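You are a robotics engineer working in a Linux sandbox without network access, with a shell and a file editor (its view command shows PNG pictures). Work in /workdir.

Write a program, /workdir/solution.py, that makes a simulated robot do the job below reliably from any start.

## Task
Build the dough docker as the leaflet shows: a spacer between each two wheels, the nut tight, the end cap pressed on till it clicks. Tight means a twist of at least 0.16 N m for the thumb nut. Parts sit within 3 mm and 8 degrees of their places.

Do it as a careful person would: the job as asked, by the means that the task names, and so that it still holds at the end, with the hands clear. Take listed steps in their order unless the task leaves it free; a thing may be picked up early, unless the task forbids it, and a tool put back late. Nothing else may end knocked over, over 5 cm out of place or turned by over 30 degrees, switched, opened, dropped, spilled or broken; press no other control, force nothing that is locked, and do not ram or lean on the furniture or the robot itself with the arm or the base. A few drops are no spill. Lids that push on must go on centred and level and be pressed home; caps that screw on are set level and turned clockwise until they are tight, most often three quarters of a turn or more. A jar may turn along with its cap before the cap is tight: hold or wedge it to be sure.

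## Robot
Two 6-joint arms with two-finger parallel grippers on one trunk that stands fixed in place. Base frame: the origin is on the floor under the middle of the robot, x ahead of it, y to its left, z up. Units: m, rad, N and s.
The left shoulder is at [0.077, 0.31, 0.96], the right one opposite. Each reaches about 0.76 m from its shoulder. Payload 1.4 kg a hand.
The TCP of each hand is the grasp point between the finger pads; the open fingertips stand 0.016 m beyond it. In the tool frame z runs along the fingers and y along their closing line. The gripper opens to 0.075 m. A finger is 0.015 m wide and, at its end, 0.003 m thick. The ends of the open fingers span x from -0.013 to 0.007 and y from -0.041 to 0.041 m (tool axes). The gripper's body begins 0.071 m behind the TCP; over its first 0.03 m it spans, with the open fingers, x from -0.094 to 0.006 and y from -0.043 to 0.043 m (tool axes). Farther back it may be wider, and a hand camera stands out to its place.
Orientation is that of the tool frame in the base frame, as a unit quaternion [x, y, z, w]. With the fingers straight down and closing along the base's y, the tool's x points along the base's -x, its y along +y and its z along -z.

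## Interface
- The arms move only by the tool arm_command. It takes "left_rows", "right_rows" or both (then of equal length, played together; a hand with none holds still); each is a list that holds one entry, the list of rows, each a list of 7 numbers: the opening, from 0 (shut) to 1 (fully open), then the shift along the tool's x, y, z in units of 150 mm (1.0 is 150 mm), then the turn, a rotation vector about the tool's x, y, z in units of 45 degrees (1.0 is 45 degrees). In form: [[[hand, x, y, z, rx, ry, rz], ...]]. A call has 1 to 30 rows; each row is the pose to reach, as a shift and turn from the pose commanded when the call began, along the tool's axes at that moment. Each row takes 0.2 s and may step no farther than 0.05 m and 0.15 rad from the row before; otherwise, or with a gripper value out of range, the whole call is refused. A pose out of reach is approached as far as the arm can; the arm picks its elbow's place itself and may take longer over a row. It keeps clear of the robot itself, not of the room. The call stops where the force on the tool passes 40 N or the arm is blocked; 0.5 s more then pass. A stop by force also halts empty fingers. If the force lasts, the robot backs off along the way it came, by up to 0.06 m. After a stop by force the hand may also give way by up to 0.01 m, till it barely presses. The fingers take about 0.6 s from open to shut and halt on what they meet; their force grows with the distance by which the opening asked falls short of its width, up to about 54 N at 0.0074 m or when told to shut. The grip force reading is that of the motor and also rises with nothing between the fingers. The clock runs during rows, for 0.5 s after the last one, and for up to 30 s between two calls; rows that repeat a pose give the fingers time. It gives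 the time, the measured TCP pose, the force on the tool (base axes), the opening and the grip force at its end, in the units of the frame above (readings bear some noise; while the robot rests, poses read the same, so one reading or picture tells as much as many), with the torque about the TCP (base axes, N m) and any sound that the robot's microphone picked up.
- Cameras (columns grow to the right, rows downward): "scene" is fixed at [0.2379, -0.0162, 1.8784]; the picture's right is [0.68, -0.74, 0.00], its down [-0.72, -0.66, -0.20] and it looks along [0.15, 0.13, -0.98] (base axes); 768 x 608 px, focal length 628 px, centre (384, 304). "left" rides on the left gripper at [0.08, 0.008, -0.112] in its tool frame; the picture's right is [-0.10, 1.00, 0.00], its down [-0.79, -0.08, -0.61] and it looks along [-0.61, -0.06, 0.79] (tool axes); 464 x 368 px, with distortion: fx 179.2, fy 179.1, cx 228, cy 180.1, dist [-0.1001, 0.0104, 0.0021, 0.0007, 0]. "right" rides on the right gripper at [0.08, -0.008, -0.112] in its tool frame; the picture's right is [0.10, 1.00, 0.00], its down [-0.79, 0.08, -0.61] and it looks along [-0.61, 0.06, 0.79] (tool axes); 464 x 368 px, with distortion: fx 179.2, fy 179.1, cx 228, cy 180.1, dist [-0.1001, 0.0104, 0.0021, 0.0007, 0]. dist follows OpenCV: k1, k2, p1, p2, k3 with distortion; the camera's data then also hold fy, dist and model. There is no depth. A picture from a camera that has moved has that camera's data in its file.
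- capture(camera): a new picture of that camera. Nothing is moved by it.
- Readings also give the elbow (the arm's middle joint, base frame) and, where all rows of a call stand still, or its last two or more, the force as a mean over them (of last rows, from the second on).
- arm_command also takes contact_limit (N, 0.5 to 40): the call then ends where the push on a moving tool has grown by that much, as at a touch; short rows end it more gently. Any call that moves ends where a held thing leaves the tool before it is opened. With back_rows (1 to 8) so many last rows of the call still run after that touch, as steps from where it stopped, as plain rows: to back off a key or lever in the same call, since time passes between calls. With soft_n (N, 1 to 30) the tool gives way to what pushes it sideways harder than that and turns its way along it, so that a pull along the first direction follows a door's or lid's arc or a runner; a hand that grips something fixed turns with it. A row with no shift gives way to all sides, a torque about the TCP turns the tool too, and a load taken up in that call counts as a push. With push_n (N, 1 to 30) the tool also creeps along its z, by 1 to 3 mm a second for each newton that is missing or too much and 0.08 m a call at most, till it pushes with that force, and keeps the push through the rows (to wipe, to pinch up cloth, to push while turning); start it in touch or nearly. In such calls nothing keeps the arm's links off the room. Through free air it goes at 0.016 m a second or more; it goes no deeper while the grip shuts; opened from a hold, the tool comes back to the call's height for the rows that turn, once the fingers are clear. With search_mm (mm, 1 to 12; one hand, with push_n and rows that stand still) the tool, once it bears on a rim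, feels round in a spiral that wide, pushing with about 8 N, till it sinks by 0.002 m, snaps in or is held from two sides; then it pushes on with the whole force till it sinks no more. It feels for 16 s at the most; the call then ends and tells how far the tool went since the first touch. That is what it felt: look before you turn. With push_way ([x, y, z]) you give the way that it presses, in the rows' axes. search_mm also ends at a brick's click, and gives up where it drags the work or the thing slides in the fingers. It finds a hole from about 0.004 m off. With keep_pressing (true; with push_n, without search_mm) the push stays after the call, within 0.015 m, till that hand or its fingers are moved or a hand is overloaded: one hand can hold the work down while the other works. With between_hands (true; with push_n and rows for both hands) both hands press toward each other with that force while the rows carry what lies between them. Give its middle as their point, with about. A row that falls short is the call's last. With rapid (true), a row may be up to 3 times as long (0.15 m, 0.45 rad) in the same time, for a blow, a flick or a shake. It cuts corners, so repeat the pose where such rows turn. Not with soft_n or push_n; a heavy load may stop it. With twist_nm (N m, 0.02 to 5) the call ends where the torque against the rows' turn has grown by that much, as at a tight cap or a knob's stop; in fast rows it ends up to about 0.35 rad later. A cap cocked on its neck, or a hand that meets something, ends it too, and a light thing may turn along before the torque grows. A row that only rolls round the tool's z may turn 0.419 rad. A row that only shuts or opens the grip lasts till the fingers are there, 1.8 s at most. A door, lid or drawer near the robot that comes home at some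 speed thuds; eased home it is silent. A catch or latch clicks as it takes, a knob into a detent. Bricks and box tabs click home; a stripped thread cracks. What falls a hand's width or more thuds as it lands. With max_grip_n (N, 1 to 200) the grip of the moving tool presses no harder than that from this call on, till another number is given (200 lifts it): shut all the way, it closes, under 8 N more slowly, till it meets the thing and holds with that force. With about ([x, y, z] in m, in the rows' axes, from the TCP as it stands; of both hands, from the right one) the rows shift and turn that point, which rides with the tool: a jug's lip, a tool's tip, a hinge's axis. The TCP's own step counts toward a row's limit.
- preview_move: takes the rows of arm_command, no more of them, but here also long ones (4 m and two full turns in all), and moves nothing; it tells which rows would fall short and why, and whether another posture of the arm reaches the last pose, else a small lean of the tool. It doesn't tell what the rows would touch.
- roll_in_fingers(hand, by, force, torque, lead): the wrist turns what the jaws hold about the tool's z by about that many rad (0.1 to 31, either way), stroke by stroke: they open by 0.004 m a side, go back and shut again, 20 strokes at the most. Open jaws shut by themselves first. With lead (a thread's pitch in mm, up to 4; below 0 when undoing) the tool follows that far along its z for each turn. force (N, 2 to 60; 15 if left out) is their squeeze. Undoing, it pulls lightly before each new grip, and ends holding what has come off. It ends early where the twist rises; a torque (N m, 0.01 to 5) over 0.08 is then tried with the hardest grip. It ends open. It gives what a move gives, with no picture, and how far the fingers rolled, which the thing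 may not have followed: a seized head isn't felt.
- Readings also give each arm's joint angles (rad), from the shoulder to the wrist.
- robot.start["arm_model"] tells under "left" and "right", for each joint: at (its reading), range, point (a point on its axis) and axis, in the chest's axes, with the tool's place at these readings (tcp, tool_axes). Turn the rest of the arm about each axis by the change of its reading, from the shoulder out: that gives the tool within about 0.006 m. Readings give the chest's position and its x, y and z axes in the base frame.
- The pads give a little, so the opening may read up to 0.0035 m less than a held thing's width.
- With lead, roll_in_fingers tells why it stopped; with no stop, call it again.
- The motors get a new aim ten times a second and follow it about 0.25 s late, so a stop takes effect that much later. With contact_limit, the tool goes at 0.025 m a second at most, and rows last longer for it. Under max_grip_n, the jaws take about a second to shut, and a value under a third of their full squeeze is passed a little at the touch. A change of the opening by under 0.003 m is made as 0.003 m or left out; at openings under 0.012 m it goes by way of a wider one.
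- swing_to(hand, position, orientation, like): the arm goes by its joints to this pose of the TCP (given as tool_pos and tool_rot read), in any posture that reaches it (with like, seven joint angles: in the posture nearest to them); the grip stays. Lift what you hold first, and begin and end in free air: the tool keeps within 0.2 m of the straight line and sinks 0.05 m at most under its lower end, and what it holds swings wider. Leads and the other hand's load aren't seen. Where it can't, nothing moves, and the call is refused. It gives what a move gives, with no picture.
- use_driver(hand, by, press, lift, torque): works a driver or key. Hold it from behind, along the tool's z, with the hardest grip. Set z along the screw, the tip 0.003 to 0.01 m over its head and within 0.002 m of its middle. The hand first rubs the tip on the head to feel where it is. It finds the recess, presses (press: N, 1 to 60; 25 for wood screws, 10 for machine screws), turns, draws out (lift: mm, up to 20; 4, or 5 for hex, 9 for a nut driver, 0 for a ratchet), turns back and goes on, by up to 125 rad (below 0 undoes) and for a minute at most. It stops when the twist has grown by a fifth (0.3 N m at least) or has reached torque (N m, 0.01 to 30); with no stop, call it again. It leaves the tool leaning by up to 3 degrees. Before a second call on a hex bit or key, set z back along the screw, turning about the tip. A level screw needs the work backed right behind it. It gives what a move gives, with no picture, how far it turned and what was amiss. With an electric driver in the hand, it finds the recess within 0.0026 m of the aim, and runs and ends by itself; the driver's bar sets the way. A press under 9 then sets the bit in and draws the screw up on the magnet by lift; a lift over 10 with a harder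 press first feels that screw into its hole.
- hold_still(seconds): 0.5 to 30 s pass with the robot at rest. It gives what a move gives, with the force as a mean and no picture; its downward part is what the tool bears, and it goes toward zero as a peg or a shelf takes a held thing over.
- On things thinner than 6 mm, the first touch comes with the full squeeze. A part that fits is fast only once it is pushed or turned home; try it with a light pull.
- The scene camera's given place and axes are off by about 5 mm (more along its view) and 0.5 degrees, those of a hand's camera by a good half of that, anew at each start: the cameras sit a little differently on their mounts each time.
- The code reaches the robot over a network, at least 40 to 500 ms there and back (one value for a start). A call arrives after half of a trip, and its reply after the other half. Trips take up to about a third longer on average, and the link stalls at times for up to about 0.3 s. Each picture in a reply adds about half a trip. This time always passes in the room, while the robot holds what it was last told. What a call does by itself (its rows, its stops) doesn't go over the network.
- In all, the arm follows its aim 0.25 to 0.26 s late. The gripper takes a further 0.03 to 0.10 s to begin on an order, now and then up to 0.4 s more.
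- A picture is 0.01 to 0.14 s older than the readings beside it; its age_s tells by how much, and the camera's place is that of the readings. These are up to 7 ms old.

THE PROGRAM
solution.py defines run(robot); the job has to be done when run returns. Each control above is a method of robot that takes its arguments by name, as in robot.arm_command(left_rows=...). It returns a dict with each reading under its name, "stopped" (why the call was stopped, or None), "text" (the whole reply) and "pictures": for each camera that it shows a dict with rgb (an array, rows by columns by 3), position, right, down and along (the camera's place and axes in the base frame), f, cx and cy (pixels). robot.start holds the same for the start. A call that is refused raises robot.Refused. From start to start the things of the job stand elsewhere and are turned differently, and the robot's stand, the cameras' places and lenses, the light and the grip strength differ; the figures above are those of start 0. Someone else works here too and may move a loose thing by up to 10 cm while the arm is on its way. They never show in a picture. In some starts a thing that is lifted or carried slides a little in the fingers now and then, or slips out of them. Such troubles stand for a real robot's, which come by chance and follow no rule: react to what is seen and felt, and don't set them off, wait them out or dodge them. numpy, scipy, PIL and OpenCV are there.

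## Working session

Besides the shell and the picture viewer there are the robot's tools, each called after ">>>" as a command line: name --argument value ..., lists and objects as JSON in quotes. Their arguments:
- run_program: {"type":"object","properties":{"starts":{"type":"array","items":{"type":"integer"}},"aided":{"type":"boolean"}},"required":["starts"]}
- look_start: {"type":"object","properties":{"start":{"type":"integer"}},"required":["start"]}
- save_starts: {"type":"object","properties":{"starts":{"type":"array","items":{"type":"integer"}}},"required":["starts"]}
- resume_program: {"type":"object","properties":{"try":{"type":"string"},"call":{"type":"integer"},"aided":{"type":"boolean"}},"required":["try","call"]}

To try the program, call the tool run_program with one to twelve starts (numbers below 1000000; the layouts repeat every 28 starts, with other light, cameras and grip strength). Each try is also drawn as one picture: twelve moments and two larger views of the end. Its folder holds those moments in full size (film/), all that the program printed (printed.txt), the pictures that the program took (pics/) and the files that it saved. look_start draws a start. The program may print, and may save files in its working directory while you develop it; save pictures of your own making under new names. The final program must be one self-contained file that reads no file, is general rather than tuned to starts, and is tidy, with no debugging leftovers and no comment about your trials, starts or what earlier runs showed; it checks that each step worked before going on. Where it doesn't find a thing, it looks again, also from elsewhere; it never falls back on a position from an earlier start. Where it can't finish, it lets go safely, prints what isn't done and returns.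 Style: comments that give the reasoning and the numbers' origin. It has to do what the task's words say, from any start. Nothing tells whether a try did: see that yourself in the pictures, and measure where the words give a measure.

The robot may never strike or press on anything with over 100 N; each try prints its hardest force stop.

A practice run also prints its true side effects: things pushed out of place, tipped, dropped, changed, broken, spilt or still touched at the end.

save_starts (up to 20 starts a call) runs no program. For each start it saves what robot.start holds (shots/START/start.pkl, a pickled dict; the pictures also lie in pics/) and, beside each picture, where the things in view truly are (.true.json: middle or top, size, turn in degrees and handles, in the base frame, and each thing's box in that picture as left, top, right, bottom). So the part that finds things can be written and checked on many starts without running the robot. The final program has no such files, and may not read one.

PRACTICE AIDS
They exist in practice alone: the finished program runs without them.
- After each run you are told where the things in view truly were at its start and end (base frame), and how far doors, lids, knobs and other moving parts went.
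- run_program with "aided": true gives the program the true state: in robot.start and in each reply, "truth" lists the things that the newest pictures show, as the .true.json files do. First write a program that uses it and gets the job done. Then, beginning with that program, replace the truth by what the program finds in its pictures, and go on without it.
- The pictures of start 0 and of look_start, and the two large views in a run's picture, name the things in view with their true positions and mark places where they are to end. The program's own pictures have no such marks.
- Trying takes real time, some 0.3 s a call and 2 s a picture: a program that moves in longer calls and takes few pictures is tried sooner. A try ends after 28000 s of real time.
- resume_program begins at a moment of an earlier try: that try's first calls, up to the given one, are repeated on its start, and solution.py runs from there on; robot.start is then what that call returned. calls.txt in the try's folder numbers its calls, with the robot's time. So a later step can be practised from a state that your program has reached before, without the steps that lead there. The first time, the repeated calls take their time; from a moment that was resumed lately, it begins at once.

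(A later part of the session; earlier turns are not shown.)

```bash
cd /workdir/w; cat src/a_base.py src/b_vision.py
```

```text
"""Build the dough docker: stack its parts on the upright axle, tighten the nut, press on the cap.

The arms' readings are degrees off, while a bore leaves about a millimetre of play. So every picture goes into one
least-squares fit of the arms' errors, the cameras' mounts and the places of the parts, and the hands are then
commanded through the fitted errors.
"""
import re

import cv2
import numpy as np
from scipy.spatial.transform import Rotation

# Lengths are in m. The sizes of the parts, the jig and the hand were measured in calibrated camera pictures.
TABLE = 0.740
SIZE = {'bush': (0.0095, 0.008), 'wheel': (0.0168, 0.0088), 'spacer': (0.012, 0.008),  # radius and height
        'nut': (0.015, 0.012), 'cap': (0.0078, 0.0148)}
BORE = 0.0046
PINS = 10
PIN_REACH = 0.029
STACK = ['bush'] + ['wheel', 'spacer'] * 6 + ['wheel', 'bush']  # the leaflet's order, from the bottom up
ORDER = STACK + ['nut', 'cap']

# The jig's frame has its origin on the axle and its x along the handle.
FOOT = 0.762
TIP = 0.9125
THREAD = 0.8898  # where the thread ends and the plain shaft begins
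AXLE_RADIUS = 0.0038
LEAD = 0.00125  # M8
RESTS = {'nut': 0.8966, 'cap': 0.903}  # the undersides of the nut on the thread's first turn, and of the cap when home
SEAT = 0.8891  # the tight nut's underside
FRAME_PLAY = (-0.003, -0.003), (0.012, 0.003)  # the jig's blocks let the frame slide only towards its handle
HANDLE = (0.113, 0.825)  # x and z of the blue grip's middle
SCREWS = [(x, y, 0.751) for x in (-0.0205, 0.153) for y in (-0.0285, 0.0285)]
# What stands round the work, in that frame: x from, x to, y from, y to, top.
JIG = [(-0.031, 0.164, -0.036, 0.036, 0.751), (-0.024, 0.06, -0.022, 0.022, 0.762),  # the plate and its blocks
       (0.036, 0.17, -0.014, 0.014, 0.84), (0.105, 0.162, -0.024, 0.024, 0.835)]  # the handle and its rest
ROOM = [*[(0.185 + 0.02 * i, 1.0, -0.05, 0.8, TABLE + 0.05 * (i + 1)) for i in range(7)],  # the leaning leaflets
        (0.28, 0.5, -0.28, -0.09, 0.775), (0.1, 0.5, 0.43, 0.8, 0.785),  # the tins, the cakes
        (-0.3, 1.0, -1.0, -0.29, 0.875)]  # the counter
NEAR_EDGE = -0.23  # x of the table's front edge

OPEN = 0.075
FINGER_END = 0.016
UP = np.array([0.0, 0.0, 1.0])


class Unfinished(Exception):
    """A step that could not be done."""


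# ---------------------------------------------------------------------------------------------------- geometry

def rot(vector):
    return cv2.Rodrigues(np.asarray(vector, float))[0]


def rotvec(R):
    return Rotation.from_matrix(R).as_rotvec()


def pose(p=(0, 0, 0), R=np.eye(3)):
    T = np.eye(4)
    T[:3, :3], T[:3, 3] = R, p
    return T


def inv(T):
    return pose(-T[:3, :3].T @ T[:3, 3], T[:3, :3].T)


def apply(T, points):
    return np.asarray(points) @ T[:3, :3].T + T[:3, 3]


def turn(vector, point):
    """The rotation by a rotation vector about a point."""
    R = rot(vector)
    return pose(point - R @ point, R)


def shifted(T, shift):
    return pose(shift) @ T


def aim(yaw, pitch):
    """A hand with a level closing line, whose fingers lean from straight down by pitch towards the heading yaw."""
    return rot([0, 0, yaw]) @ rot([0, -pitch, 0]) @ np.diag([-1.0, 1.0, -1.0])


def heading_of(T):
    return np.arctan2(-T[0, 1], T[1, 1])


def ring(radius, n=24):
    a = np.arange(n) * 2 * np.pi / n
    return np.c_[radius * np.cos(a), radius * np.sin(a), np.zeros(n)]


def ramp(x, zero, one):
    return np.clip((x - zero) / (one - zero), 0, 1)


def outer_radius(kind):
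    return PIN_REACH if kind == 'wheel' else SIZE[kind][0]


def part_solids(kind, yaw=0.0):
    """A part as convex point sets round its middle: a disc and, for a wheel, its conical pins."""
    radius, height = SIZE[kind]
    solids = [np.r_[ring(radius) + UP * height / 2, ring(radius) - UP * height / 2]]
    if kind == 'wheel':
        section = ring(1, 8)[:, [2, 0, 1]]
        pin = np.r_[section * 0.0033 + [radius - 0.001, 0, 0], section * 0.001 + [PIN_REACH, 0, 0]]
        solids += [pin @ rot([0, 0, yaw + 2 * np.pi * i / PINS]).T for i in range(PINS)]
    return solids


def finger_solids(sign, width):
    """One finger in the tool frame: its slim tip and its thick root. y counts outwards from the pad."""
    knee = [(0.005, 0, -0.017), (0.005, 0.0085, -0.017), (-0.04, 0, -0.017)]
    tip = [(x, y, FINGER_END) for x in (0.004, -0.006) for y in (0, 0.0018)]
    root = [(x, y, -0.055) for x in (0.005, -0.094) for y in (0, 0.026)]
    return [(np.array(end + knee) + [0, width / 2, 0]) * [1, sign, 1] for end in (tip, root)]


# ------------------------------------------------------------------------------------------------------ vision

WOOD = (-0.19, 0.02)  # the table's colour to a camera with no cast: the logarithms of blue and of red over green


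class Lens:
    """Projection with OpenCV's distortion model, for a camera at the pose T."""

    def __init__(self, picture):
        self.h, self.w = picture['rgb'].shape[:2]
        self.K = np.array([[picture['f'], 0, picture['cx']],
                           [0, picture.get('fy', picture['f']), picture['cy']], [0, 0, 1.0]])
        self.dist = np.array(picture.get('dist', np.zeros(5)), float)

    def project(self, T, points):
        X = (np.asarray(points) - T[:3, 3]) @ T[:3, :3]
        z = np.maximum(X[..., 2], 1e-3)
        x, y = X[..., 0] / z, X[..., 1] / z
        k1, k2, p1, p2, k3 = self.dist
        r = np.minimum(x * x + y * y, 6)
        g = 1 + r * (k1 + r * (k2 + r * k3))
        u = x * g + 2 * p1 * x * y + p2 * (r + 2 * x * x)
        v = y * g + p1 * (r + 2 * y * y) + 2 * p2 * x * y
        return np.stack([self.K[0, 0] * u + self.K[0, 2], self.K[1, 1] * v + self.K[1, 2]], -1)

    def slopes(self, T, points):
        """Pixels of points, and their derivatives by the points' places."""
        uv = self.project(T, points[:, None] + np.r_[np.zeros((1, 3)), np.eye(3) * 1e-5])
        return uv[:, 0], (uv[:, 1:] - uv[:, :1]).transpose(0, 2, 1) / 1e-5

    def rays(self, T, uv):
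        uv = np.asarray(uv, float)
        flat = cv2.undistortPointsIter(uv.reshape(-1, 1, 2), self.K, self.dist, None, None,
                                       (cv2.TERM_CRITERIA_COUNT, 20, 0)).reshape(-1, 2)
        d = np.c_[flat, np.ones(len(flat))] @ T[:3, :3].T
        return (d / np.linalg.norm(d, axis=1)[:, None]).reshape(uv.shape[:-1] + (3,))


def fill(outlines, box):
    """How much of each pixel in a box (left, top, right, bottom) the hulls of some pixel sets cover."""
    fine = 4
    w, h = box[2] - box[0], box[3] - box[1]
    mask = np.zeros((h * fine, w * fine), 'u1')
    for uv in outlines:
        corners = np.round(((np.clip(uv, -2000, 2000) - box[:2] + 0.5) * fine - 0.5) * 16).astype('i4')
        cv2.fillConvexPoly(mask, cv2.convexHull(corners), 255, cv2.LINE_8, 4)
    return cv2.resize(mask, (w, h), interpolation=cv2.INTER_AREA).astype('f4') / 255


def blur(image, sigma):
    return cv2.GaussianBlur(image, (0, 0), sigma)


def sample(image, uv):
    flat = np.asarray(uv, 'f4').reshape(1, -1, 2)
    values = cv2.remap(image, flat, None, cv2.INTER_LINEAR)[0]
    return values.reshape(np.shape(uv)[:-1] + image.shape[2:])


def fit_outline(image, outlines, holes=(), hidden=None, window=None):
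    """Shift a drawn silhouette onto a picture of it. Gives the shift (pixels) and the correlation, or None.

    Swelling and blur are fitted too, so that neither a camera's sharpness nor the light moves the middle.
    """
    extent = np.vstack(outlines) if window is None else window
    shift = np.zeros(2)
    for _ in range(6):
        box = np.r_[np.maximum(np.floor(extent.min(0) + shift - 5), 0),
                    np.minimum(np.ceil(extent.max(0) + shift + 6), image.shape[::-1])].astype(int)
        if min(box[2:] - box[:2]) < 6:
            return None
        crop = np.s_[box[1]:box[3], box[0]:box[2]]
        sharp = fill([uv + shift for uv in outlines], box)
        model = blur(sharp, 1.1)
        use = (blur(sharp, 2.0) > 0.02) * (1 - np.minimum(1, 2 * blur(fill([uv + shift for uv in holes], box), 0.8)))
        if hidden is not None:
            use *= 1 - hidden[crop]
        use, seen = use.ravel(), image[crop].ravel()
        if use.sum() < 12:
            return None
        gy, gx = np.gradient(model)
        A = np.stack([model, -gx, -gy, np.hypot(gx, gy), cv2.Laplacian(model, -1)], -1).reshape(-1, 5)
        weight = use
        for _ in range(2):
            c = np.linalg.solve((A.T * weight) @ A + 1e-3 * np.eye(5), (A.T * weight) @ seen)
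            weight = use / (1 + ((seen - A @ c) / 0.25) ** 2)
        if c[0] < 0.2:
            return None
        step = np.clip(c[1:3] / c[0], -2, 2)
        shift = shift + step
        if np.abs(step).max() < 0.1:
            break
    cov = np.cov(model.ravel(), seen, aweights=use)
    return shift, cov[0, 1] / np.sqrt(cov[0, 0] * cov[1, 1] + 1e-12)


class View:
    """A picture, with a map for each kind of part that goes from 0 (not its colour) to 1 (its colour).

    cast is the colour that the table's wood had in this camera before; it serves if little of the table is in view.
    """

    def __init__(self, picture, T, cast=WOOD):
        self.rgb, self.lens, self.T = picture['rgb'], Lens(picture), T
        self.hidden = np.zeros(self.rgb.shape[:2], 'f4')
        # Logarithms of colour ratios, less those of the table's wood, are free of shadows and of the camera's cast.
        red, light, blue = np.log(blur(self.rgb.astype('f4'), 0.6) + 8).transpose(2, 0, 1)
        blue, red = blue - light, red - light
        grid = np.mgrid[0:self.lens.w:4, 0:self.lens.h:4].T
        ahead = np.linalg.norm(self.hit(grid, TABLE)[..., :2] - [0.48, 0.1], axis=-1) < 0.38
        b, r = blue[::4, ::4], red[::4, ::4]
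        woody = ahead & (b > -0.4) & (b < -0.07) & (r > -0.12) & (r < 0.16) & (light[::4, ::4] > 4.6)
        b, r, (b0, r0) = b[woody], r[woody], cast
        if len(b) > 300:
            b0 = np.sort(b)[int(0.3 * len(b))]
            for _ in range(4):
                near = abs(b - b0) < 0.05
                b0, r0 = np.median(b[near]), np.median(r[near])
        blue, red, self.cast = blue - b0, red - r0, (b0, r0)
        wood = ((abs(blue) < 0.07) & (abs(red) < 0.06)).astype('f4')
        level = np.median(light[wood > 0]) if wood.any() else light.mean()
        wood *= light > level - 0.8
        lit, share = (cv2.blur(cv2.blur(a, (31, 31)), (31, 31)) for a in (light * wood, wood))
        light = light - (lit + 0.02 * level) / (share + 0.02)
        grey = ramp(abs(red + 0.06), 0.2, 0.13)
        self.wood, self.light, self.blue, self.red = wood, light, blue, red
        self.maps = {'spacer': ramp(blue, 0.05, 0.65) * ramp(red, -0.08, -0.16),
                     'bush': ramp(-blue, 0.04, 0.42) * ramp(red + 0.35 * blue, 0.16, 0.08),
                     'cap': ramp(red, 0.1, 0.75),
                     'wheel': ramp(blue, 0.025, 0.18) * ramp(blue, 0.45, 0.35) * ramp(light, -0.9, -0.55) * grey,
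                     'nut': ramp(-light, 0.2, 0.95) * grey * ramp(blue, -0.1, 0.03),
                     'jig': ramp(red, 0.04, 0.2) * ramp(red, 0.6, 0.5) * ramp(light, 0.1, -0.1)}

    def px(self, points):
        return self.lens.project(self.T, points)

    def hit(self, uv, z):
        """Where the rays of pixels meet the level plane at the height z."""
        d = self.lens.rays(self.T, uv)
        return self.T[:3, 3] + d * ((z - self.T[2, 3]) / np.minimum(d[..., 2], -1e-3))[..., None]

    def shows(self, points, margin=4):
        """Which points lie in the picture and are not behind the hand's own fingers."""
        uv = self.px(points)
        front = (np.asarray(points) - self.T[:3, 3]) @ self.T[:3, 2] > 0.02
        inside = ((uv > margin) & (uv < np.array([self.lens.w, self.lens.h]) - 1 - margin)).all(-1)
        return front & inside & (sample(self.hidden, uv) < 0.1)

    def hide(self, solids, T=np.eye(4)):
        mask = fill([self.px(apply(T, s)) for s in solids], np.array([0, 0, self.lens.w, self.lens.h]))
        self.hidden = np.maximum(self.hidden, cv2.dilate(mask, np.ones((5, 5))))

    def match(self, kind, T, yaw=0.0, rod=None):
        """The pixel of the middle of a part that is expected at the pose T, and how well it fits.

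        rod is the end of the axle, if that stands out of its bore.
        """
        bore = apply(T, ring(BORE * 1.25) + UP * SIZE[kind][1] / 2)
        hole = [] if kind == 'cap' else [self.px(bore if rod is None else np.r_[bore, rod + ring(BORE)])]
        found = fit_outline(self.maps[kind], [self.px(apply(T, s)) for s in part_solids(kind, yaw)], hole, self.hidden)
        return (None, 0) if found is None else (self.px(T[:3, 3]) + found[0], found[1])

    def wheel_yaw(self, place):
        """The heading of a wheel's pins, from the tenth harmonic of rings through them, and its strength."""
        n = 8 * PINS
        values = sample(self.maps['wheel'], self.px(place + np.array([ring(r, n) for r in (0.021, 0.023, 0.025)])))
        wave = (values * np.exp(2j * np.pi * PINS * np.arange(n) / n)).mean()
        return np.angle(wave) / PINS, abs(wave)

    def loose_parts(self):
        """All parts that lie flat on the table: dicts of kind, pixel, yaw and whether it is seen cleanly."""
        parts = []
        for kind, (_, height) in SIZE.items():
            z = TABLE + height / 2
            mask = (self.maps[kind] * (1 - self.hidden) > 0.55).astype('u1')
            if kind == 'nut':  # the jig's edges and thin shadows are as dark, and may join it
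                mask = cv2.morphologyEx(mask, cv2.MORPH_OPEN, np.ones((3, 3), 'u1'))
            for contour in cv2.findContours(mask, cv2.RETR_LIST, cv2.CHAIN_APPROX_NONE)[0]:
                m = cv2.moments(contour)
                if m['m00'] < 4 or cv2.contourArea(contour, True) > 0:  # specks, and the rims of holes
                    continue
                place = self.hit([m['m10'] / m['m00'], m['m01'] / m['m00']], z)
                sight = self.T[:3, 3] - place
                if sight[2] < 0.25 * np.linalg.norm(sight) or np.linalg.norm(place[:2] - [0.45, 0.1]) > 0.7:
                    continue
                area = cv2.contourArea(cv2.convexHull(self.px(place + part_solids(kind)[0]).astype('f4')))
                if not 0.4 < (m['m00'] + len(contour) / 2) / area / (1.5 if kind == 'wheel' else 1) < 2:
                    continue
                yaw, pins = 0.0, 1.0
                for _ in range(2 if kind == 'wheel' else 1):
                    if kind == 'wheel':
                        yaw, pins = self.wheel_yaw(place)
                    uv, score = self.match(kind, pose(place), yaw)
                    if uv is None:
                        break
                    place = self.hit(uv, z)
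                shown = self.shows(place + ring(outer_radius(kind), 12), 1).mean()
                if score < 0.75 or pins < 0.035 or shown < 0.55:
                    continue
                # The leaflet's drawings have the parts' colours too, but no wood round them.
                if sample(self.wood, self.px(place + ring(outer_radius(kind) * 1.1 + 0.005, 32))).mean() > 0.3:
                    parts.append({'kind': kind, 'uv': uv, 'yaw': yaw, 'clean': shown == 1 and score > 0.88})
        return parts

    def jig(self):
        """The jig's rough pose, from the long blue grip and the brown plate that reaches from it to the axle."""
        best, found = 0.3, None
        count, labels, stats, _ = cv2.connectedComponentsWithStats((self.maps['spacer'] > 0.5).astype('u1'))
        plate = [(x, y, TABLE + 0.01) for x in np.linspace(-0.025, 0.155, 12) for y in (-0.026, 0.026)]
        for i in range(1, count):
            if stats[i, cv2.CC_STAT_AREA] < 60:
                continue
            points = self.hit(np.argwhere(labels == i)[:, ::-1], HANDLE[1])[:, :2]
            spread, axes = np.linalg.eigh(np.cov(points.T))
            if not 0.02 ** 2 < spread[1] < 0.04 ** 2:  # a 0.11 m rod spreads by 0.03 m
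                continue
            for axis in (axes[:, 1], -axes[:, 1]):
                T = pose([*(points.mean(0) - HANDLE[0] * axis), 0], rot([0, 0, np.arctan2(axis[1], axis[0])]))
                brown = sample(self.maps['jig'], self.px(apply(T, plate))).mean()
                if brown > best:
                    best, found = brown, T
        return found

    def screw(self, place, reach):
        """The pixel of a bright screw head on the brown plate within reach (m) of a place, or None."""
        step = 0.0005
        n = int((reach + 0.008) / step)
        grid = np.mgrid[-n:n + 1, -n:n + 1].T * step
        points = place + np.dstack([grid, np.zeros(grid.shape[:2])])
        uv = self.px(points)
        if not self.shows(place + ring(0.006, 8)).all():
            return None
        steel = sample(self.light, uv) - 2 * sample(self.red, uv)
        # A spot is brighter than the brightest side of a ring round it; the plate's edge is not.
        spot, around = blur(steel, 2), np.zeros((21, 21), 'u1')
        cv2.circle(around, (10, 10), 10, 1)
        rise = (spot - cv2.dilate(spot, around)) * (np.linalg.norm(grid, axis=-1) < reach)
        peak = np.unravel_index(rise.argmax(), rise.shape)
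        if rise[peak] < 0.15:
            return None
        near = np.linalg.norm(grid - grid[peak], axis=-1) < 0.0045
        weight = np.maximum(spot - spot[peak] + 0.8 * rise[peak], 0) * near
        return self.px((points * weight[..., None]).sum((0, 1)) / weight.sum())

    def rod(self, foot, cov, lowest):
        """Measure the axle, expected at a foot point with a covariance: a list of (level direction, offset, spread).

        The polished rod mirrors the table and shows little but its two edges, so these are summed along its whole
        bare length. How high its duller thread seems to end tells how far away it is.
        """
        sight = foot + UP * THREAD - self.T[:3, 3]
        ahead = np.r_[sight[:2], 0] / np.linalg.norm(sight[:2])
        across = np.cross(ahead, UP)
        reach = np.clip(4 * np.sqrt(across[:2] @ cov @ across[:2]), 0.0018, 0.005)
        step, half, beyond = 0.0001, 39, 65  # the edges lie 3.9 mm from the middle; beyond them there should be none
        s = np.arange(-int(reach / step) - beyond, int(reach / step) + beyond + 1) * step
        z = np.arange(min(lowest, THREAD - 0.008), TIP - 0.003, 2 * step)
        points = foot + s[:, None] * across + z[:, None, None] * UP
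        strip = cv2.remap(self.rgb.astype('f4'), self.px(points).astype('f4'), None, cv2.INTER_CUBIC)
        free = self.shows(points[:, ::10]).all(1) & (z > lowest)
        if free.sum() < 30:
            return []
        edges = np.linalg.norm(np.gradient(cv2.GaussianBlur(strip, (0, 0), 2, sigmaY=12), axis=1), axis=2)
        edges = np.log1p(2.5 * edges[free]).mean(0)
        middles = np.arange(beyond, len(s) - beyond)
        pairs = np.sqrt(edges[middles - half] * edges[middles + half])
        pairs -= (edges[middles - beyond] + edges[middles + beyond]) / 4
        peak = (pairs - 0.8 * (s[middles] / reach) ** 2).argmax()  # a far pair is more likely a drawing behind the rod
        near = abs(middles - middles[peak]) < 8
        best, top = middles[near][pairs[near].argmax()], pairs[near].max()
        if not middles[3] < best < middles[-4] or top < 0.3:
            return []
        weight = np.maximum(pairs - top + 0.12, 0) * (abs(middles - best) < 12)
        found = [(across, weight @ s[middles] / weight.sum(), 0.0003 if free.sum() > 150 else 0.0004)]
        near = abs(z - THREAD) < 0.006
        if free[near].all():
            inside = strip[:, best - 26:best + 27]
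            change = np.linalg.norm(np.gradient(blur(inside, 2), axis=0), axis=2).mean(1)[near]
            weight = np.maximum(change - 0.6 * change.max(), 0)
            end = weight @ z[near] / weight.sum()
            if change.max() > 1 and weight @ (z[near] - end) ** 2 / weight.sum() < 0.001 ** 2:
                slope = -sight[2] / np.linalg.norm(sight[:2])
                found.append((ahead, (end - THREAD) / slope + 0.9 * AXLE_RADIUS, 0.0005 / slope))
        return found

    def fingertip(self, tool, sign, width):
        """The pixel of a fingertip, if it stands out cleanly against a bright ground, and its tool frame place."""
        tip = np.array([0.004, sign * (width / 2 + 0.001), FINGER_END])
        uv = self.px(apply(tool, tip))
        outline = self.px(apply(tool, finger_solids(sign, width)[0]))
        grey = self.rgb.astype('f4').mean(2)
        ground = np.median(sample(grey, uv + [[-9, -3], [-6, -7], [0, -9], [6, -7], [9, -3]]))
        if ground < 100:
            return None
        found = fit_outline(1 - grey / ground, [outline], window=uv + [[-6, 0], [6, 10]])
        return (tip, uv + found[0]) if found and found[1] > 0.97 else None
```

```bash
cd /workdir/w; cat src/c_model.py src/d_arm.py
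```

```text
# ------------------------------------------------------------------------------------------------- calibration

class Chain:
    """An arm's six joints as robot.start describes them."""
    JOINTS = [0, 1, 3, 4, 5, 6]  # the third reading belongs to no joint

    def __init__(self, model, chest):
        self.rest, self.limits, points, axes = (np.array(model[key])[self.JOINTS]
                                                for key in ('at', 'range', 'point', 'axis'))
        self.limits[2, 0] = 0.45  # an elbow that is nearer to straight swings far for a small move of the hand
        self.points, self.axes = points + chest, axes / np.linalg.norm(axes, axis=1)[:, None]
        self.tool = pose(model['tcp'] + chest, Rotation.from_matrix(np.transpose(model['tool_axes'])).as_matrix())

    def forward(self, q):
        """The tool's pose, and each joint's axis and a point on it."""
        T, axes, points = np.eye(4), [], []
        for axis, point, angle in zip(self.axes, self.points, q - self.rest):
            axes.append(T[:3, :3] @ axis)
            points.append(apply(T, point))
            T = T @ turn(axis * angle, point)
        return T @ self.tool, np.array(axes), np.array(points)

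    def inverse(self, goal, q=None):
        """Joint angles for a tool pose, elbow up, and their least distance from a limit (below 0: out of reach)."""
        if q is None:
            q = np.array([np.arctan2(*(goal[:2, 3] - self.points[0, :2])[::-1]), 0.7, 1.3, 0.6, 1.57, 0.0])
        for _ in range(25):
            T, axes, points = self.forward(q)
            error = np.r_[goal[:3, 3] - T[:3, 3], 0.3 * rotvec(goal[:3, :3] @ T[:3, :3].T)]
            if np.linalg.norm(error) < 2e-5:
                return q, min((q - self.limits[:, 0]).min(), (self.limits[:, 1] - q).min())
            J = np.c_[np.cross(axes, T[:3, 3] - points), 0.3 * axes].T
            step = np.linalg.solve(J.T @ J + 1e-5 * np.eye(6), J.T @ error)
            q = q + step * min(1, 0.5 / np.abs(step).max())
        return q, -1.0


class Posture:
    """What an arm's errors depend on: its joints' axes, the weight that each carries and the way each last went."""

    def __init__(self, chain, q, ways):
        tool, self.axes, self.points = chain.forward(q)
        p = self.points
        # Rough masses (kg) and their middles, from the upper arm out; the fitted sag takes up their scale.
        links = [(1.2, (p[1] + p[2]) / 2), (0.9, (p[2] + p[3]) / 2), (0.4, p[4]), (0.4, p[5]),
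                 (0.7, p[5] + 0.07 * tool[:3, 2])]
        load = [np.cross(sum(m * (c - p[j]) for m, c in links[max(j - 1, 0):]), -9.81 * UP) @ self.axes[j]
                for j in range(6)]
        self.causes = np.hstack([np.eye(6), np.diag(load), np.diag(ways)])


class Fit:
    """Unknowns with priors, fitted to the pixels of points in all pictures so far."""

    def __init__(self):
        self.x, self.prior, self.spread = np.zeros(0), np.zeros(0), np.zeros(0)
        self.cov = np.zeros((0, 0))
        self.shots = []

    def unknowns(self, mean, spread):
        """Add unknowns; gives their indices."""
        n, spread = len(self.x), np.asarray(spread, float)
        self.x, self.prior, self.spread = np.r_[self.x, mean], np.r_[self.prior, mean], np.r_[self.spread, spread]
        cov = np.diag(self.spread ** 2)
        cov[:n, :n] = self.cov
        self.cov = cov
        return np.arange(n, len(self.x))

    def predict(self, shot, marks):
        """The pixels of marks in a shot, and their derivatives by the unknowns and by the shot's own shake."""
        T, by_camera = shot.camera.place(self.x, shot)
        T = shot.shaken(T)
        marks = np.array(marks)
        points = self.x[marks]
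        uv, by_point = shot.lens.slopes(T, points)
        by_pose = np.concatenate([-by_point, np.cross(by_point, (points - T[:3, 3])[:, None])], 2)
        J = np.zeros((len(marks), 2, len(self.x)))
        J[:, :, shot.camera.index] = by_pose @ by_camera
        for i, mark in enumerate(marks):
            J[i][:, mark] += by_point[i]
        return uv, J, by_pose @ shot.play

    def solve(self, rounds=2):
        """Gauss-Newton steps, with each shot's shake eliminated and with little weight on stray pixels."""
        for _ in range(rounds):
            H, g = np.diag(self.spread ** -2.0), (self.prior - self.x) / self.spread ** 2
            back = []
            for shot in self.shots:
                if not shot.seen:
                    continue
                marks, pixels, sharpness = zip(*shot.seen)
                uv, J, S = self.predict(shot, marks)
                W = np.array(sharpness)
                r = np.einsum('nij,nj->ni', W, pixels - uv)
                trust = 1 / np.sqrt(1 + (r ** 2).sum(1) / 9) if shot.settled else np.ones(len(r))
                W = W * trust[:, None, None]
                r, J, S = (r * trust[:, None]).ravel(), (W @ J).reshape(r.size, -1), (W @ S).reshape(-1, 6)
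                own = np.linalg.inv(S.T @ S + np.eye(6))
                pull, link = S.T @ r - shot.shake, S.T @ J
                H += J.T @ J - link.T @ own @ link
                g += J.T @ r - link.T @ own @ pull
                back.append((shot, own, pull, link))
            self.cov = np.linalg.inv(H * np.outer(self.spread, self.spread)) * np.outer(self.spread, self.spread)
            step = self.cov @ g
            self.x = self.x + step
            for shot, own, pull, link in back:
                shot.shake, shot.settled = shot.shake + own @ (pull - link @ step), True

    def pair(self, shot, marks, kinds, parts):
        """Tell which of the parts found in a shot is which mark: {part's number: mark's number}.

        At first the camera's pose is too unsure to pair by distance. So each possible pair is tried as a start, and
        the others follow, the surest first, each narrowing down where the rest can be.
        """
        if not marks or not parts:
            return {}
        uv, J, S = self.predict(shot, marks)
        J, S = J.reshape(2 * len(marks), -1), S.reshape(-1, 6)
        start = 2 * J @ self.cov @ J.T + 2 * S @ S.T + np.eye(len(J))
        pixels = np.array([p['uv'] for p in parts])
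        alike = np.array([[p['kind'] == kind for kind in kinds] for p in parts])
        each = np.arange(len(marks))

        def gains(mean, cov, free):
            block = cov.reshape(len(marks), 2, len(marks), 2)[each, :, each]
            d = pixels[:, None] - mean
            far = np.einsum('pmi,mij,pmj->pm', d, np.linalg.inv(block), d)
            # The log odds against a part that has come to lie there by chance, one in some 10^5 pixels.
            return np.where(free & (far < 16), 10 - far / 2 - np.log(np.linalg.det(block)) / 2, -np.inf)

        best, best_pairs = 0, {}
        first = gains(uv, start, alike)
        for seed in map(tuple, np.argwhere(np.isfinite(first))):
            if best_pairs.get(seed[0]) == seed[1]:
                continue
            mean, cov, free, gain, (p, m), total, pairs = uv, start, alike.copy(), first, seed, 0, {}
            while gain[p, m] > 0:
                total, pairs[p], free[p], free[:, m] = total + gain[p, m], m, False, False
                rows = np.s_[2 * m:2 * m + 2]
                K = cov[:, rows] @ np.linalg.inv(cov[rows, rows])
                mean, cov = mean + (K @ (pixels[p] - mean[m])).reshape(-1, 2), cov - K @ cov[rows]
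                cov[rows, rows] += np.eye(2)
                gain = gains(mean, cov, free)
                p, m = np.unravel_index(gain.argmax(), gain.shape)
            if total > best:
                best, best_pairs = total, pairs
        return best_pairs


class Shot:
    """What the fit keeps of a picture. seen lists (a point's unknowns, its pixel, the pixel's 2 x 2 weight)."""

    def __init__(self, camera, lens, read, posture=None):
        self.camera, self.lens, self.read, self.posture = camera, lens, read, posture
        self.shake, self.seen, self.settled = np.zeros(6), [], False
        # The joints' play leaves each hand picture a small error of its own: play @ shake, with shake of spread 1.
        self.play = np.zeros((6, 6))
        if posture is not None:
            by_joint = np.c_[np.cross(posture.axes, read[:3, 3] - posture.points), posture.axes].T
            by_joint = by_joint * [0.001, 0.0003, 0.0003, 0.0008, 0.0012, 0.0012]
            self.play = np.linalg.cholesky(by_joint @ by_joint.T + np.diag([0.0001] * 3 + [0.0005] * 3) ** 2)

    def shaken(self, T):
        e = self.play @ self.shake
        return pose(T[:3, 3] + e[:3], rot(e[3:]) @ T[:3, :3])

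    def place(self, x):
        return self.shaken(self.camera.place(x, self)[0])


class Mount:
    """A camera that sits a little off its given pose: a shift and a turn in its own axes."""

    def __init__(self, fit, shift, angle):
        self.index = fit.unknowns(np.zeros(6), [shift, shift, 2 * shift] + [angle] * 3)

    def place(self, x, shot):
        """The camera's pose, and the derivatives of its shift and turn by the unknowns."""
        e = x[self.index]
        return shot.read @ pose(e[:3], rot(e[3:])), np.kron(np.eye(2), shot.read[:3, :3])


class ArmErrors:
    """How an arm differs from its readings: each joint's offset, sag and backlash, and the seat of its base."""

    def __init__(self, fit):
        # The spreads follow the robot's description: some degrees in all, most of it in the wrist.
        joints = [0.02, 0.02, 0.02, 0.05, 0.05, 0.05] + [0.003, 0.003, 0.003, 0.01, 0.01, 0.01] + [0.003] * 6
        self.own = fit.unknowns(np.zeros(24), joints + [0.008] * 3 + [0.01] * 3)
        self.mount = Mount(fit, 0.0025, 0.004)
        self.index = np.r_[self.own, self.mount.index]

    def drift(self, x, posture):
        """The motion that takes the hand from where it is read to where it is, and the true axes and points."""
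        e, base = x[self.own], posture.points[0]
        D, axes, points = shifted(turn(e[21:], base), e[18:21]), [], []
        for axis, point, angle in zip(posture.axes, posture.points, posture.causes @ e[:18]):
            axes.append(D[:3, :3] @ axis)
            points.append(apply(D, point))
            D = D @ turn(axis * angle, point)
        return D, np.array(axes), np.array(points)

    def place(self, x, shot):
        D, axes, points = self.drift(x, shot.posture)
        T = D @ self.mount.place(x, shot)[0]
        by_joint = np.c_[np.cross(axes, T[:3, 3] - points), axes].T
        by_base = np.eye(6)
        by_base[:3, 3:] = np.cross(np.eye(3), T[:3, 3] - points[0]).T
        return T, np.hstack([by_joint @ shot.posture.causes, by_base, np.kron(np.eye(2), T[:3, :3])])


# -------------------------------------------------------------------------------------------------------- arms

def between(A, B, share):
    """The pose that lies a share of the way from A to B."""
    R = A[:3, :3] @ rot(share * rotvec(A[:3, :3].T @ B[:3, :3]))
    return pose(A[:3, 3] + share * (B[:3, 3] - A[:3, 3]), R)


def steps(A, B, stride):
    """Poses from A (left out) to B, no farther apart than a stride (m) or 0.13 rad (a row allows 0.15)."""
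    n = int(np.ceil(max(np.linalg.norm(B[:3, 3] - A[:3, 3]) / stride,
                        np.linalg.norm(rotvec(A[:3, :3].T @ B[:3, :3])) / 0.13, 1e-9)))
    return [between(A, B, (i + 1) / n) for i in range(n)]


def camera_pose(picture):
    axes = np.c_[picture['right'], picture['down'], picture['along']]
    return pose(picture['position'], Rotation.from_matrix(axes).as_matrix())


class Arm:
    """One arm. Poses are true ones, except where a name says that they are as read or as commanded."""
    CAMERA = {'left': pose([0.0802, 0.0079, -0.1116], rot([-0.4959, -0.5473, 1.6017])),  # in the tool frame
              'right': pose([0.0799, -0.0077, -0.1116], rot([-0.5332, -0.4836, 1.4158]))}
    MOST_LAG = np.array([0.015] * 3 + [0.05] * 3)  # a hand that misses by more has been hindered

    def __init__(self, robot, side, fit):
        self.robot, self.side, self.fit, self.camera = robot, side, fit, self.CAMERA[side]
        self.chain = Chain(robot.start['arm_model'][side], np.round(robot.start['chest position'], 3))
        self.errors = ArmErrors(fit)
        self.base = self.chain.points[0, :2]
        self.q, self.ways, self.opening, self.shot = self.chain.rest, np.zeros(6), OPEN, None
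        self.held, self.on_axle, self.clicked = None, False, False
        self.note(robot.start)
        self.commanded, self.goal, self.in_step, self.stopped = self.read, None, False, None
        # How the hand misses its aim, over the table and at the axle: a shift and a turn, outwards, sideways and up.
        self.lags = np.array([[0, 0, -0.002, 0, 0, 0], [0, 0.001, -0.002, 0, 0, 0]])

    def note(self, reply):
        side = self.side
        q = np.array(reply[side + '_joint angles'])[Chain.JOINTS]
        self.ways = np.clip(self.ways + (q - self.q) / 0.003, -1, 1)
        self.q, self.width, self.reply = q, reply[side + '_grip_width'], reply
        self.read = pose(reply[side + '_tool_pos'], Rotation.from_quat(reply[side + '_tool_rot']).as_matrix())
        self.force, self.torque = np.array(reply[side + '_force']), np.array(reply[side + '_wrist_torque'])
        self.shot = None

    def posture(self):
        return Posture(self.chain, self.q, self.ways)

    def tool(self):
        """Where the hand is: by its picture, if it has taken one here, as that pose is the finest reading."""
        if self.shot is None:
            return self.errors.drift(self.fit.x, self.posture())[0] @ self.read
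        return self.shot.place(self.fit.x) @ inv(self.mounted())

    def mounted(self):
        """The camera's true pose in the tool frame."""
        e = self.fit.x[self.errors.mount.index]
        return self.camera @ pose(e[:3], rot(e[3:]))

    def solve(self, goal):
        """The reading at which the hand is at a pose, the joint angles there and their distance from a limit."""
        read, q = goal, None
        for _ in range(3):
            q, slack = self.chain.inverse(read, q)
            read = inv(self.errors.drift(self.fit.x, Posture(self.chain, q, np.zeros(6)))[0]) @ goal
        return read, q, slack

    def play(self, commands, openings=None, **options):
        """Send poses as rows, one each, and tell why the arm stopped, if it did."""
        openings = [self.opening] * len(commands) if openings is None else openings
        for i in range(0, len(commands), 30):
            rows = []
            for T, opening in zip(commands[i:i + 30], openings[i:i + 30]):
                step = inv(self.commanded) @ T
                rows.append([float(v) for v in (np.clip(opening / OPEN, 0, 1), *step[:3, 3] / 0.15,
                                                *rotvec(step[:3, :3]) / (np.pi / 4))])
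            reply = self.robot.arm_command(**{self.side + '_rows': [rows]}, **options)
            self.note(reply)
            self.clicked |= bool(re.search(r'heard:.*(snap|click)', reply['text']))
            self.sounds = ' '.join(re.findall(r'heard: (.*)', reply['text']))  # DEV
            stopped = reply['stopped'] or ('out of reach' if 'out of reach' in reply['text'] else None)
            if stopped == 'out of reach': log('short', reply['text'].split('out of reach')[1].split('\n')[0])
            if 'leant' in reply['text']: log('! leant', reply['text'].split('\n')[-1])
            self.commanded, self.opening = T, opening
            if stopped:
                self.commanded, self.in_step = self.read, False
                return stopped
        return None

    def resync(self):
        """Rows count from the arm's aim, which no reading gives; a swing to where the hand is makes it known."""
        if not self.in_step:
            here = self.read
            try:
                self.note(self.robot.swing_to(hand=self.side, position=here[:3, 3].tolist(),
                                              orientation=Rotation.from_matrix(here[:3, :3]).as_quat().tolist(),
                                              like=[float(a) for a in self.reply[self.side + '_joint angles']]))
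                self.commanded, self.in_step = here, True
            except self.robot.Refused:
                pass

    def heading(self, place):
        return np.arctan2(*(place[:2] - self.base)[::-1])

    def lag(self, goal):
        """The lag that holds near a pose, and the axes in which it counts."""
        return self.lags[int(goal[2, 3] > 0.8)], rot(UP * self.heading(goal[:3, 3]))

    def command(self, goal):
        lag, axes = self.lag(goal)
        return self.solve(pose(goal[:3, 3] - axes @ lag[:3], rot(-axes @ lag[3:]) @ goal[:3, :3]))[0]

    def move(self, *goals, stride=0.03, **options):
        """Go through some poses in straight lines."""
        commands = [self.commanded]
        for goal in goals:
            commands += steps(commands[-1], self.command(goal), stride)
        self.goal = goals[-1]
        self.stopped = self.play(commands[1:], **options)
        return self.stopped

    def miss(self, goal=None, yaw=None):
        """How far the hand is from a pose, or from its last goal: outwards or along a heading, sideways and up."""
        goal = self.goal if goal is None else goal
        return (self.tool() - goal)[:3, 3] @ (self.lag(goal)[1] if yaw is None else rot(UP * yaw))

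    def learn(self, sideways=1.0):
        """Allow in the next moves for what the hand has missed its goal by, in free air."""
        lag, axes = self.lag(self.goal)
        if not self.stopped:
            lag += np.r_[self.miss() * [1, sideways, 1], rotvec(self.tool()[:3, :3] @ self.goal[:3, :3].T) @ axes]
            lag.clip(-self.MOST_LAG, self.MOST_LAG, out=lag)

    def run_in(self, goal):
        """A way down to a pose from one side. Friction then always holds the joints back alike, to 0.4 mm."""
        axes = self.lag(goal)[1]
        return [shifted(goal, axes @ [0, side, up]) for side, up in
                ((0.008, 0.016), (0.008, 0.014), (0.004, 0.009), (0, 0.004), (0, 0))]

    def grip(self, opening, **options):
        self.opening = opening
        return self.play([self.commanded] * 2, **options)

    def yaw(self):
        return heading_of(self.tool())

    def solids(self, tool=None):
        """The hand as convex point sets, for what it hides in a picture."""
        tool = self.tool() if tool is None else tool
        body = [(x, y, z) for x in (0.008, -0.094) for y in (-0.06, 0.06) for z in (-0.052, -0.1)]
        fingers = finger_solids(-1, self.width) + finger_solids(1, self.width)
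        return [apply(tool, s) for s in fingers + [body]]
```

```bash
cd /workdir/w; cat src/e_bench.py
```

```text
# --------------------------------------------------------------------------------------------- the work bench

def box(x0, x1, y0, y1, z0, z1):
    return np.array([(x, y, z) for x in (x0, x1) for y in (y0, y1) for z in (z0, z1)])


class Part:
    def __init__(self, fit, kind, place, yaw):
        self.fit, self.kind, self.yaw, self.sightings = fit, kind, yaw, 0
        self.mark = fit.unknowns([*place[:2], TABLE + SIZE[kind][1] / 2], [0.05, 0.05, 0.0001])

    @property
    def place(self):
        return self.fit.x[self.mark]


class Bench:
    """What is known of the table, the jig and the arms, and the looking that keeps it up to date."""

    def __init__(self, robot):
        self.robot, self.fit = robot, Fit()
        self.arms = {side: Arm(robot, side, self.fit) for side in ('left', 'right')}
        self.overhead = Mount(self.fit, 0.006, 0.01)
        self.parts, self.screws, self.jig = [], {}, None
        # How far the axle stands from the jig's origin. Kept like this, it follows when the fit moves the whole scene.
        self.creep, self.creep_cov = np.zeros(2), np.eye(2) * 0.0012 ** 2
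        self.stacked, self.tops = [], [FOOT]  # the kinds on the axle, and the height of each one's top
        self.fingertips, self.casts = {}, {}

    def axle(self, z):
        """The point of the axle's middle line at a height."""
        return np.r_[self.jig[:2, 3] + self.creep, z]

    def stack_top(self):
        return self.tops[-1]

    def stack(self, kind):
        self.stacked.append(kind)
        self.tops.append(RESTS.get(kind, self.stack_top()) + SIZE[kind][1])

    def unstack(self):
        self.stacked.pop()
        self.tops.pop()

    def loose(self, kind):
        return [part for part in self.parts if part.kind == kind]

    def lay(self, kind, place, yaw):
        """Note a part that a hand has left at about a place."""
        self.parts.append(Part(self.fit, kind, place, yaw))

    def jig_solids(self):
        solids = [box(0.035, 0.058, -0.008, 0.008, TABLE, 0.834), box(0.055, 0.17, -0.014, 0.014, 0.81, 0.84),
                  box(0.105, 0.162, -0.022, 0.022, TABLE, 0.825),
                  np.r_[ring(0.004) + UP * FOOT, ring(0.004) + UP * TIP]]
        if self.stacked:
            radius = max(map(outer_radius, self.stacked))
            solids.append(np.r_[ring(radius) + UP * FOOT, ring(radius) + UP * self.stack_top()])
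        return [apply(self.jig, s) for s in solids]

    def weight(self, view, place, pixels=0.2):
        """A pixel's weight: the matching's own scatter, and 0.15 mm for what the models leave out."""
        scale = view.lens.K[0, 0] / np.linalg.norm(place - view.T[:3, 3])
        return np.eye(2) / np.hypot(pixels, 0.00015 * scale)

    def look(self, arm=None, picture=None):
        """Take a picture with a hand's camera or the overhead one, and fit it in."""
        name = arm.side if arm else 'scene'
        picture = picture or self.robot.capture(camera=name)['pictures'][name]
        if arm:
            shot = arm.shot = Shot(arm.errors, Lens(picture), camera_pose(picture), arm.posture())
        else:
            shot = Shot(self.overhead, Lens(picture), camera_pose(picture))
        self.fit.shots.append(shot)
        view = View(picture, shot.place(self.fit.x), self.casts.get(name, WOOD))
        self.casts[name] = view.cast
        for again in range(3):
            self.mask(view, arm)
            found = view.loose_parts()
            shot.seen, shot.settled = [], False
            self.fit.solve(1 if again else 0)
            pairs = self.fit.pair(shot, [p.mark for p in self.parts], [p.kind for p in self.parts], found)
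            for i, k in pairs.items():
                part = self.parts[k]
                shot.seen.append((part.mark, found[i]['uv'],
                                  self.weight(view, part.place, 0.2 if found[i]['clean'] else 0.8)))
            self.fit.solve(2 if len(self.fit.shots) < 30 else 1)
            before, view.T = view.T, shot.place(self.fit.x)
            if np.linalg.norm(rotvec(before[:3, :3].T @ view.T[:3, :3])) < 0.01:
                break
        self.mask(view, arm)
        self.update_parts(view, shot, found, pairs)
        self.update_jig(view, shot)
        if arm:
            self.fit_mount(view, arm)
        self.fit.solve(1)
        view.T = shot.place(self.fit.x)
        if arm:
            self.update_axle(view, arm)
        return view

    def mask(self, view, arm, jig=True, held=True):
        """Mark what the hands, the parts in them and the jig hide."""
        view.hidden[:] = 0
        for other in self.arms.values():
            tool = view.T @ inv(arm.mounted()) if other is arm else other.tool()
            solids = other.solids(tool)
            if other.held and (held or other is not arm):
                solids += [apply(tool @ other.held.pose, s) for s in part_solids(other.held.kind)]
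            view.hide([s for s in solids if other is arm or view.shows(s, -60).all()])
        if jig and self.jig is not None:
            view.hide(self.jig_solids())

    def update_parts(self, view, shot, found, pairs):
        """Parts that are gone from their places are struck off, and those in new places are added."""
        kept = set()
        for i, k in list(pairs.items()):
            part = self.parts[k]
            off = np.linalg.norm(view.px(part.place) - found[i]['uv'])
            if found[i]['clean'] and off * self.weight(view, part.place)[0, 0] > 5:
                shot.seen = [s for s in shot.seen if s[0] is not part.mark]
                del pairs[i]
                continue
            kept.add(k)
            if found[i]['clean']:
                part.yaw, part.sightings = found[i]['yaw'], part.sightings + 1
        fresh = [(f, view.hit(f['uv'], TABLE + SIZE[f['kind']][1] / 2)) for i, f in enumerate(found) if i not in pairs]
        parts = []
        for k, part in enumerate(self.parts):
            spots = part.place + ring(SIZE[part.kind][0] * 0.7, 8)
            bare = view.shows(spots).all() and sample(view.wood, view.px(spots)).mean() > 0.8
            taken = any(f['clean'] and np.linalg.norm(place - part.place) < 0.012 for f, place in fresh)
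            if k in kept or not (bare or taken):
                parts.append(part)
        for f, place in fresh:
            if self.on_table(place) and all(np.linalg.norm(place - part.place) > 0.012 for part in parts):
                part = Part(self.fit, f['kind'], place, f['yaw'])
                part.sightings = int(f['clean'])
                shot.seen.append((part.mark, f['uv'], self.weight(view, place, 0.2 if f['clean'] else 0.8)))
                parts.append(part)
        self.parts = parts

    def recognise(self, view, arm, part):
        """Whether a hand's new picture shows a part. Before a ground of its colour it is found only by its place."""
        if any(seen[0] is part.mark for seen in arm.shot.seen):
            return True
        uv, score = view.match(part.kind, pose(part.place), part.yaw)
        log('! direct match %.2f' % score)
        if score > 0.7:
            arm.shot.seen.append((part.mark, uv, self.weight(view, part.place, 0.5)))
            self.fit.solve(1)
        return score > 0.7

    def on_table(self, place):
        """Whether a part can lie at a place: what seems to lie behind the leaflets is printed on them."""
        if self.jig is None:
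            return True
        x, y, _ = apply(inv(self.jig), place)
        return -0.35 < x < 0.4 and not any(x0 + 0.02 < x < x1 and y0 + 0.02 < y < y1 - 0.02 for x0, x1, y0, y1, _ in ROOM)

    def update_jig(self, view, shot):
        """The four screws of the jig's plate give its exact pose, and stay in sight when the loose parts are gone."""
        if len(self.screws) < 2:
            rough = view.jig()
            self.jig = self.jig if rough is None else rough
            if self.jig is None:
                return
        for i, place in enumerate(apply(self.jig, SCREWS)):
            uv = view.screw(self.fit.x[self.screws[i]], 0.003) if i in self.screws else view.screw(place, 0.01)
            if uv is not None:
                if i not in self.screws:
                    self.screws[i] = self.fit.unknowns(view.hit(uv, place[2]), [0.02, 0.02, 0.001])
                shot.seen.append((self.screws[i], uv, self.weight(view, place, 0.25)))
        if len(self.screws) >= 2:
            given = np.array(SCREWS)[list(self.screws)] @ [1, 1j, 0]
            seen = self.fit.x[list(self.screws.values())] @ [1, 1j, 0]
            yaw = np.angle(np.vdot(given - given.mean(), seen - seen.mean()))
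            origin = seen.mean() - given.mean() * np.exp(1j * yaw)
            self.jig = pose([origin.real, origin.imag, 0], rot(UP * yaw))

    def update_axle(self, view, arm):
        """The frame lies loose in its jig and creeps when it is touched, so the axle is followed from close by."""
        if self.jig is None or arm.on_axle or np.linalg.norm(self.axle(TIP) - view.T[:3, 3]) > 0.21:
            return
        self.mask(view, arm, jig=False)
        self.unsettle(0.0002)
        if self.stacked and self.stacked[-1] != 'wheel':
            # The top part has 0.7 mm of play, but it keeps a short bare end from being mistaken for something behind.
            top = self.top_part(view)
            if top is not None:
                ahead = np.r_[(top - view.T[:3, 3])[:2], 0] / np.linalg.norm((top - view.T[:3, 3])[:2])
                self.axle_seen(self.axle(0), [(way, way @ (top - self.axle(0)), spread) for way, spread in
                                              ((np.cross(ahead, UP), 0.0005), (ahead, 0.0015))])
        self.axle_seen(self.axle(0), view.rod(self.axle(0), self.creep_cov, self.stack_top() + 0.006))

    def axle_seen(self, start, offsets):
        """A Kalman step for each (direction, offset from the start, spread)."""
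        for way, offset, spread in offsets:
            way, surprise = way[:2], offset - way @ (self.axle(0) - start)
            variance = way @ self.creep_cov @ way + spread ** 2
            log('   rod', '%.2f of %.2f' % (surprise * 1000, variance ** 0.5 * 1000))
            if surprise ** 2 > 16 * variance:
                self.unsettle(0.001)
                continue
            gain, axes = self.creep_cov @ way / variance, self.jig[:2, :2]
            self.creep = axes @ np.clip((self.creep + gain * surprise) @ axes, *FRAME_PLAY)
            self.creep_cov = self.creep_cov - np.outer(gain, gain) * variance

    def top_part(self, view, level=-1):
        """The middle of the stack's top part as a picture shows it, or None. Level -2 takes the one under it as top."""
        kind = self.stacked[level]
        z = self.tops[level] - SIZE[kind][1] / 2
        uv, score = view.match(kind, pose(self.axle(z)), rod=self.axle(TIP))
        log('   top', kind, '%.2f' % score)
        return view.hit(uv, z) if score > 0.8 else None

    def share_shown(self, view, level):
        """How much of the upper face of the part at a level of the stack has that part's colour in a picture."""
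        return sample(view.maps[self.stacked[level]], view.px(self.axle(self.tops[level]) + ring(0.0075))).mean()

    def shows_as_top(self, view, level):
        """Whether a picture shows the part at a level of the stack in its place, with nothing on it."""
        if self.stacked[level] != 'wheel':
            place = self.top_part(view, level)
            return place is not None and np.linalg.norm((place - self.axle(0))[:2]) < 0.006
        # Lower wheels and the leaflet are as white as a wheel, but only this one hides the part under it.
        log('   face %.2f %.2f' % (self.share_shown(view, level), self.share_shown(view, level - 1)))
        return self.share_shown(view, level) > 0.6 and self.share_shown(view, level - 1) < 0.25

    def top_is_there(self, view, arm):
        """Whether the last part has arrived in its place on the stack; None if the picture does not tell."""
        self.mask(view, arm, jig=False)
        if view.shows(self.axle(self.stack_top()) + ring(0.012, 8)).all():
            if self.shows_as_top(view, -1):
                return True
            if self.shows_as_top(view, -2) if len(self.stacked) > 1 else self.share_shown(view, -1) < 0.15:
                return False
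        return None

    def unsettle(self, by=0.0007):
        """Allow for the frame having shifted since it was last seen."""
        self.creep_cov = self.creep_cov + np.eye(2) * by ** 2

    def fit_mount(self, view, arm):
        """The fingertips show how the camera sits on its hand."""
        done = [s for s in self.fit.shots if s.camera is arm.errors.mount]
        if len(done) >= 6 or arm.opening < OPEN or arm.width < OPEN - 0.001:
            return
        shot = Shot(arm.errors.mount, view.lens, arm.camera)
        for sign in (-1, 1):
            found = view.fingertip(view.T @ inv(arm.mounted()), sign, OPEN)
            if found:
                if (arm.side, sign) not in self.fingertips:
                    self.fingertips[arm.side, sign] = self.fit.unknowns(found[0], [0.0002] * 3)
                shot.seen.append((self.fingertips[arm.side, sign], found[1], np.eye(2) / 0.3))
        if shot.seen:
            self.fit.shots.append(shot)
```

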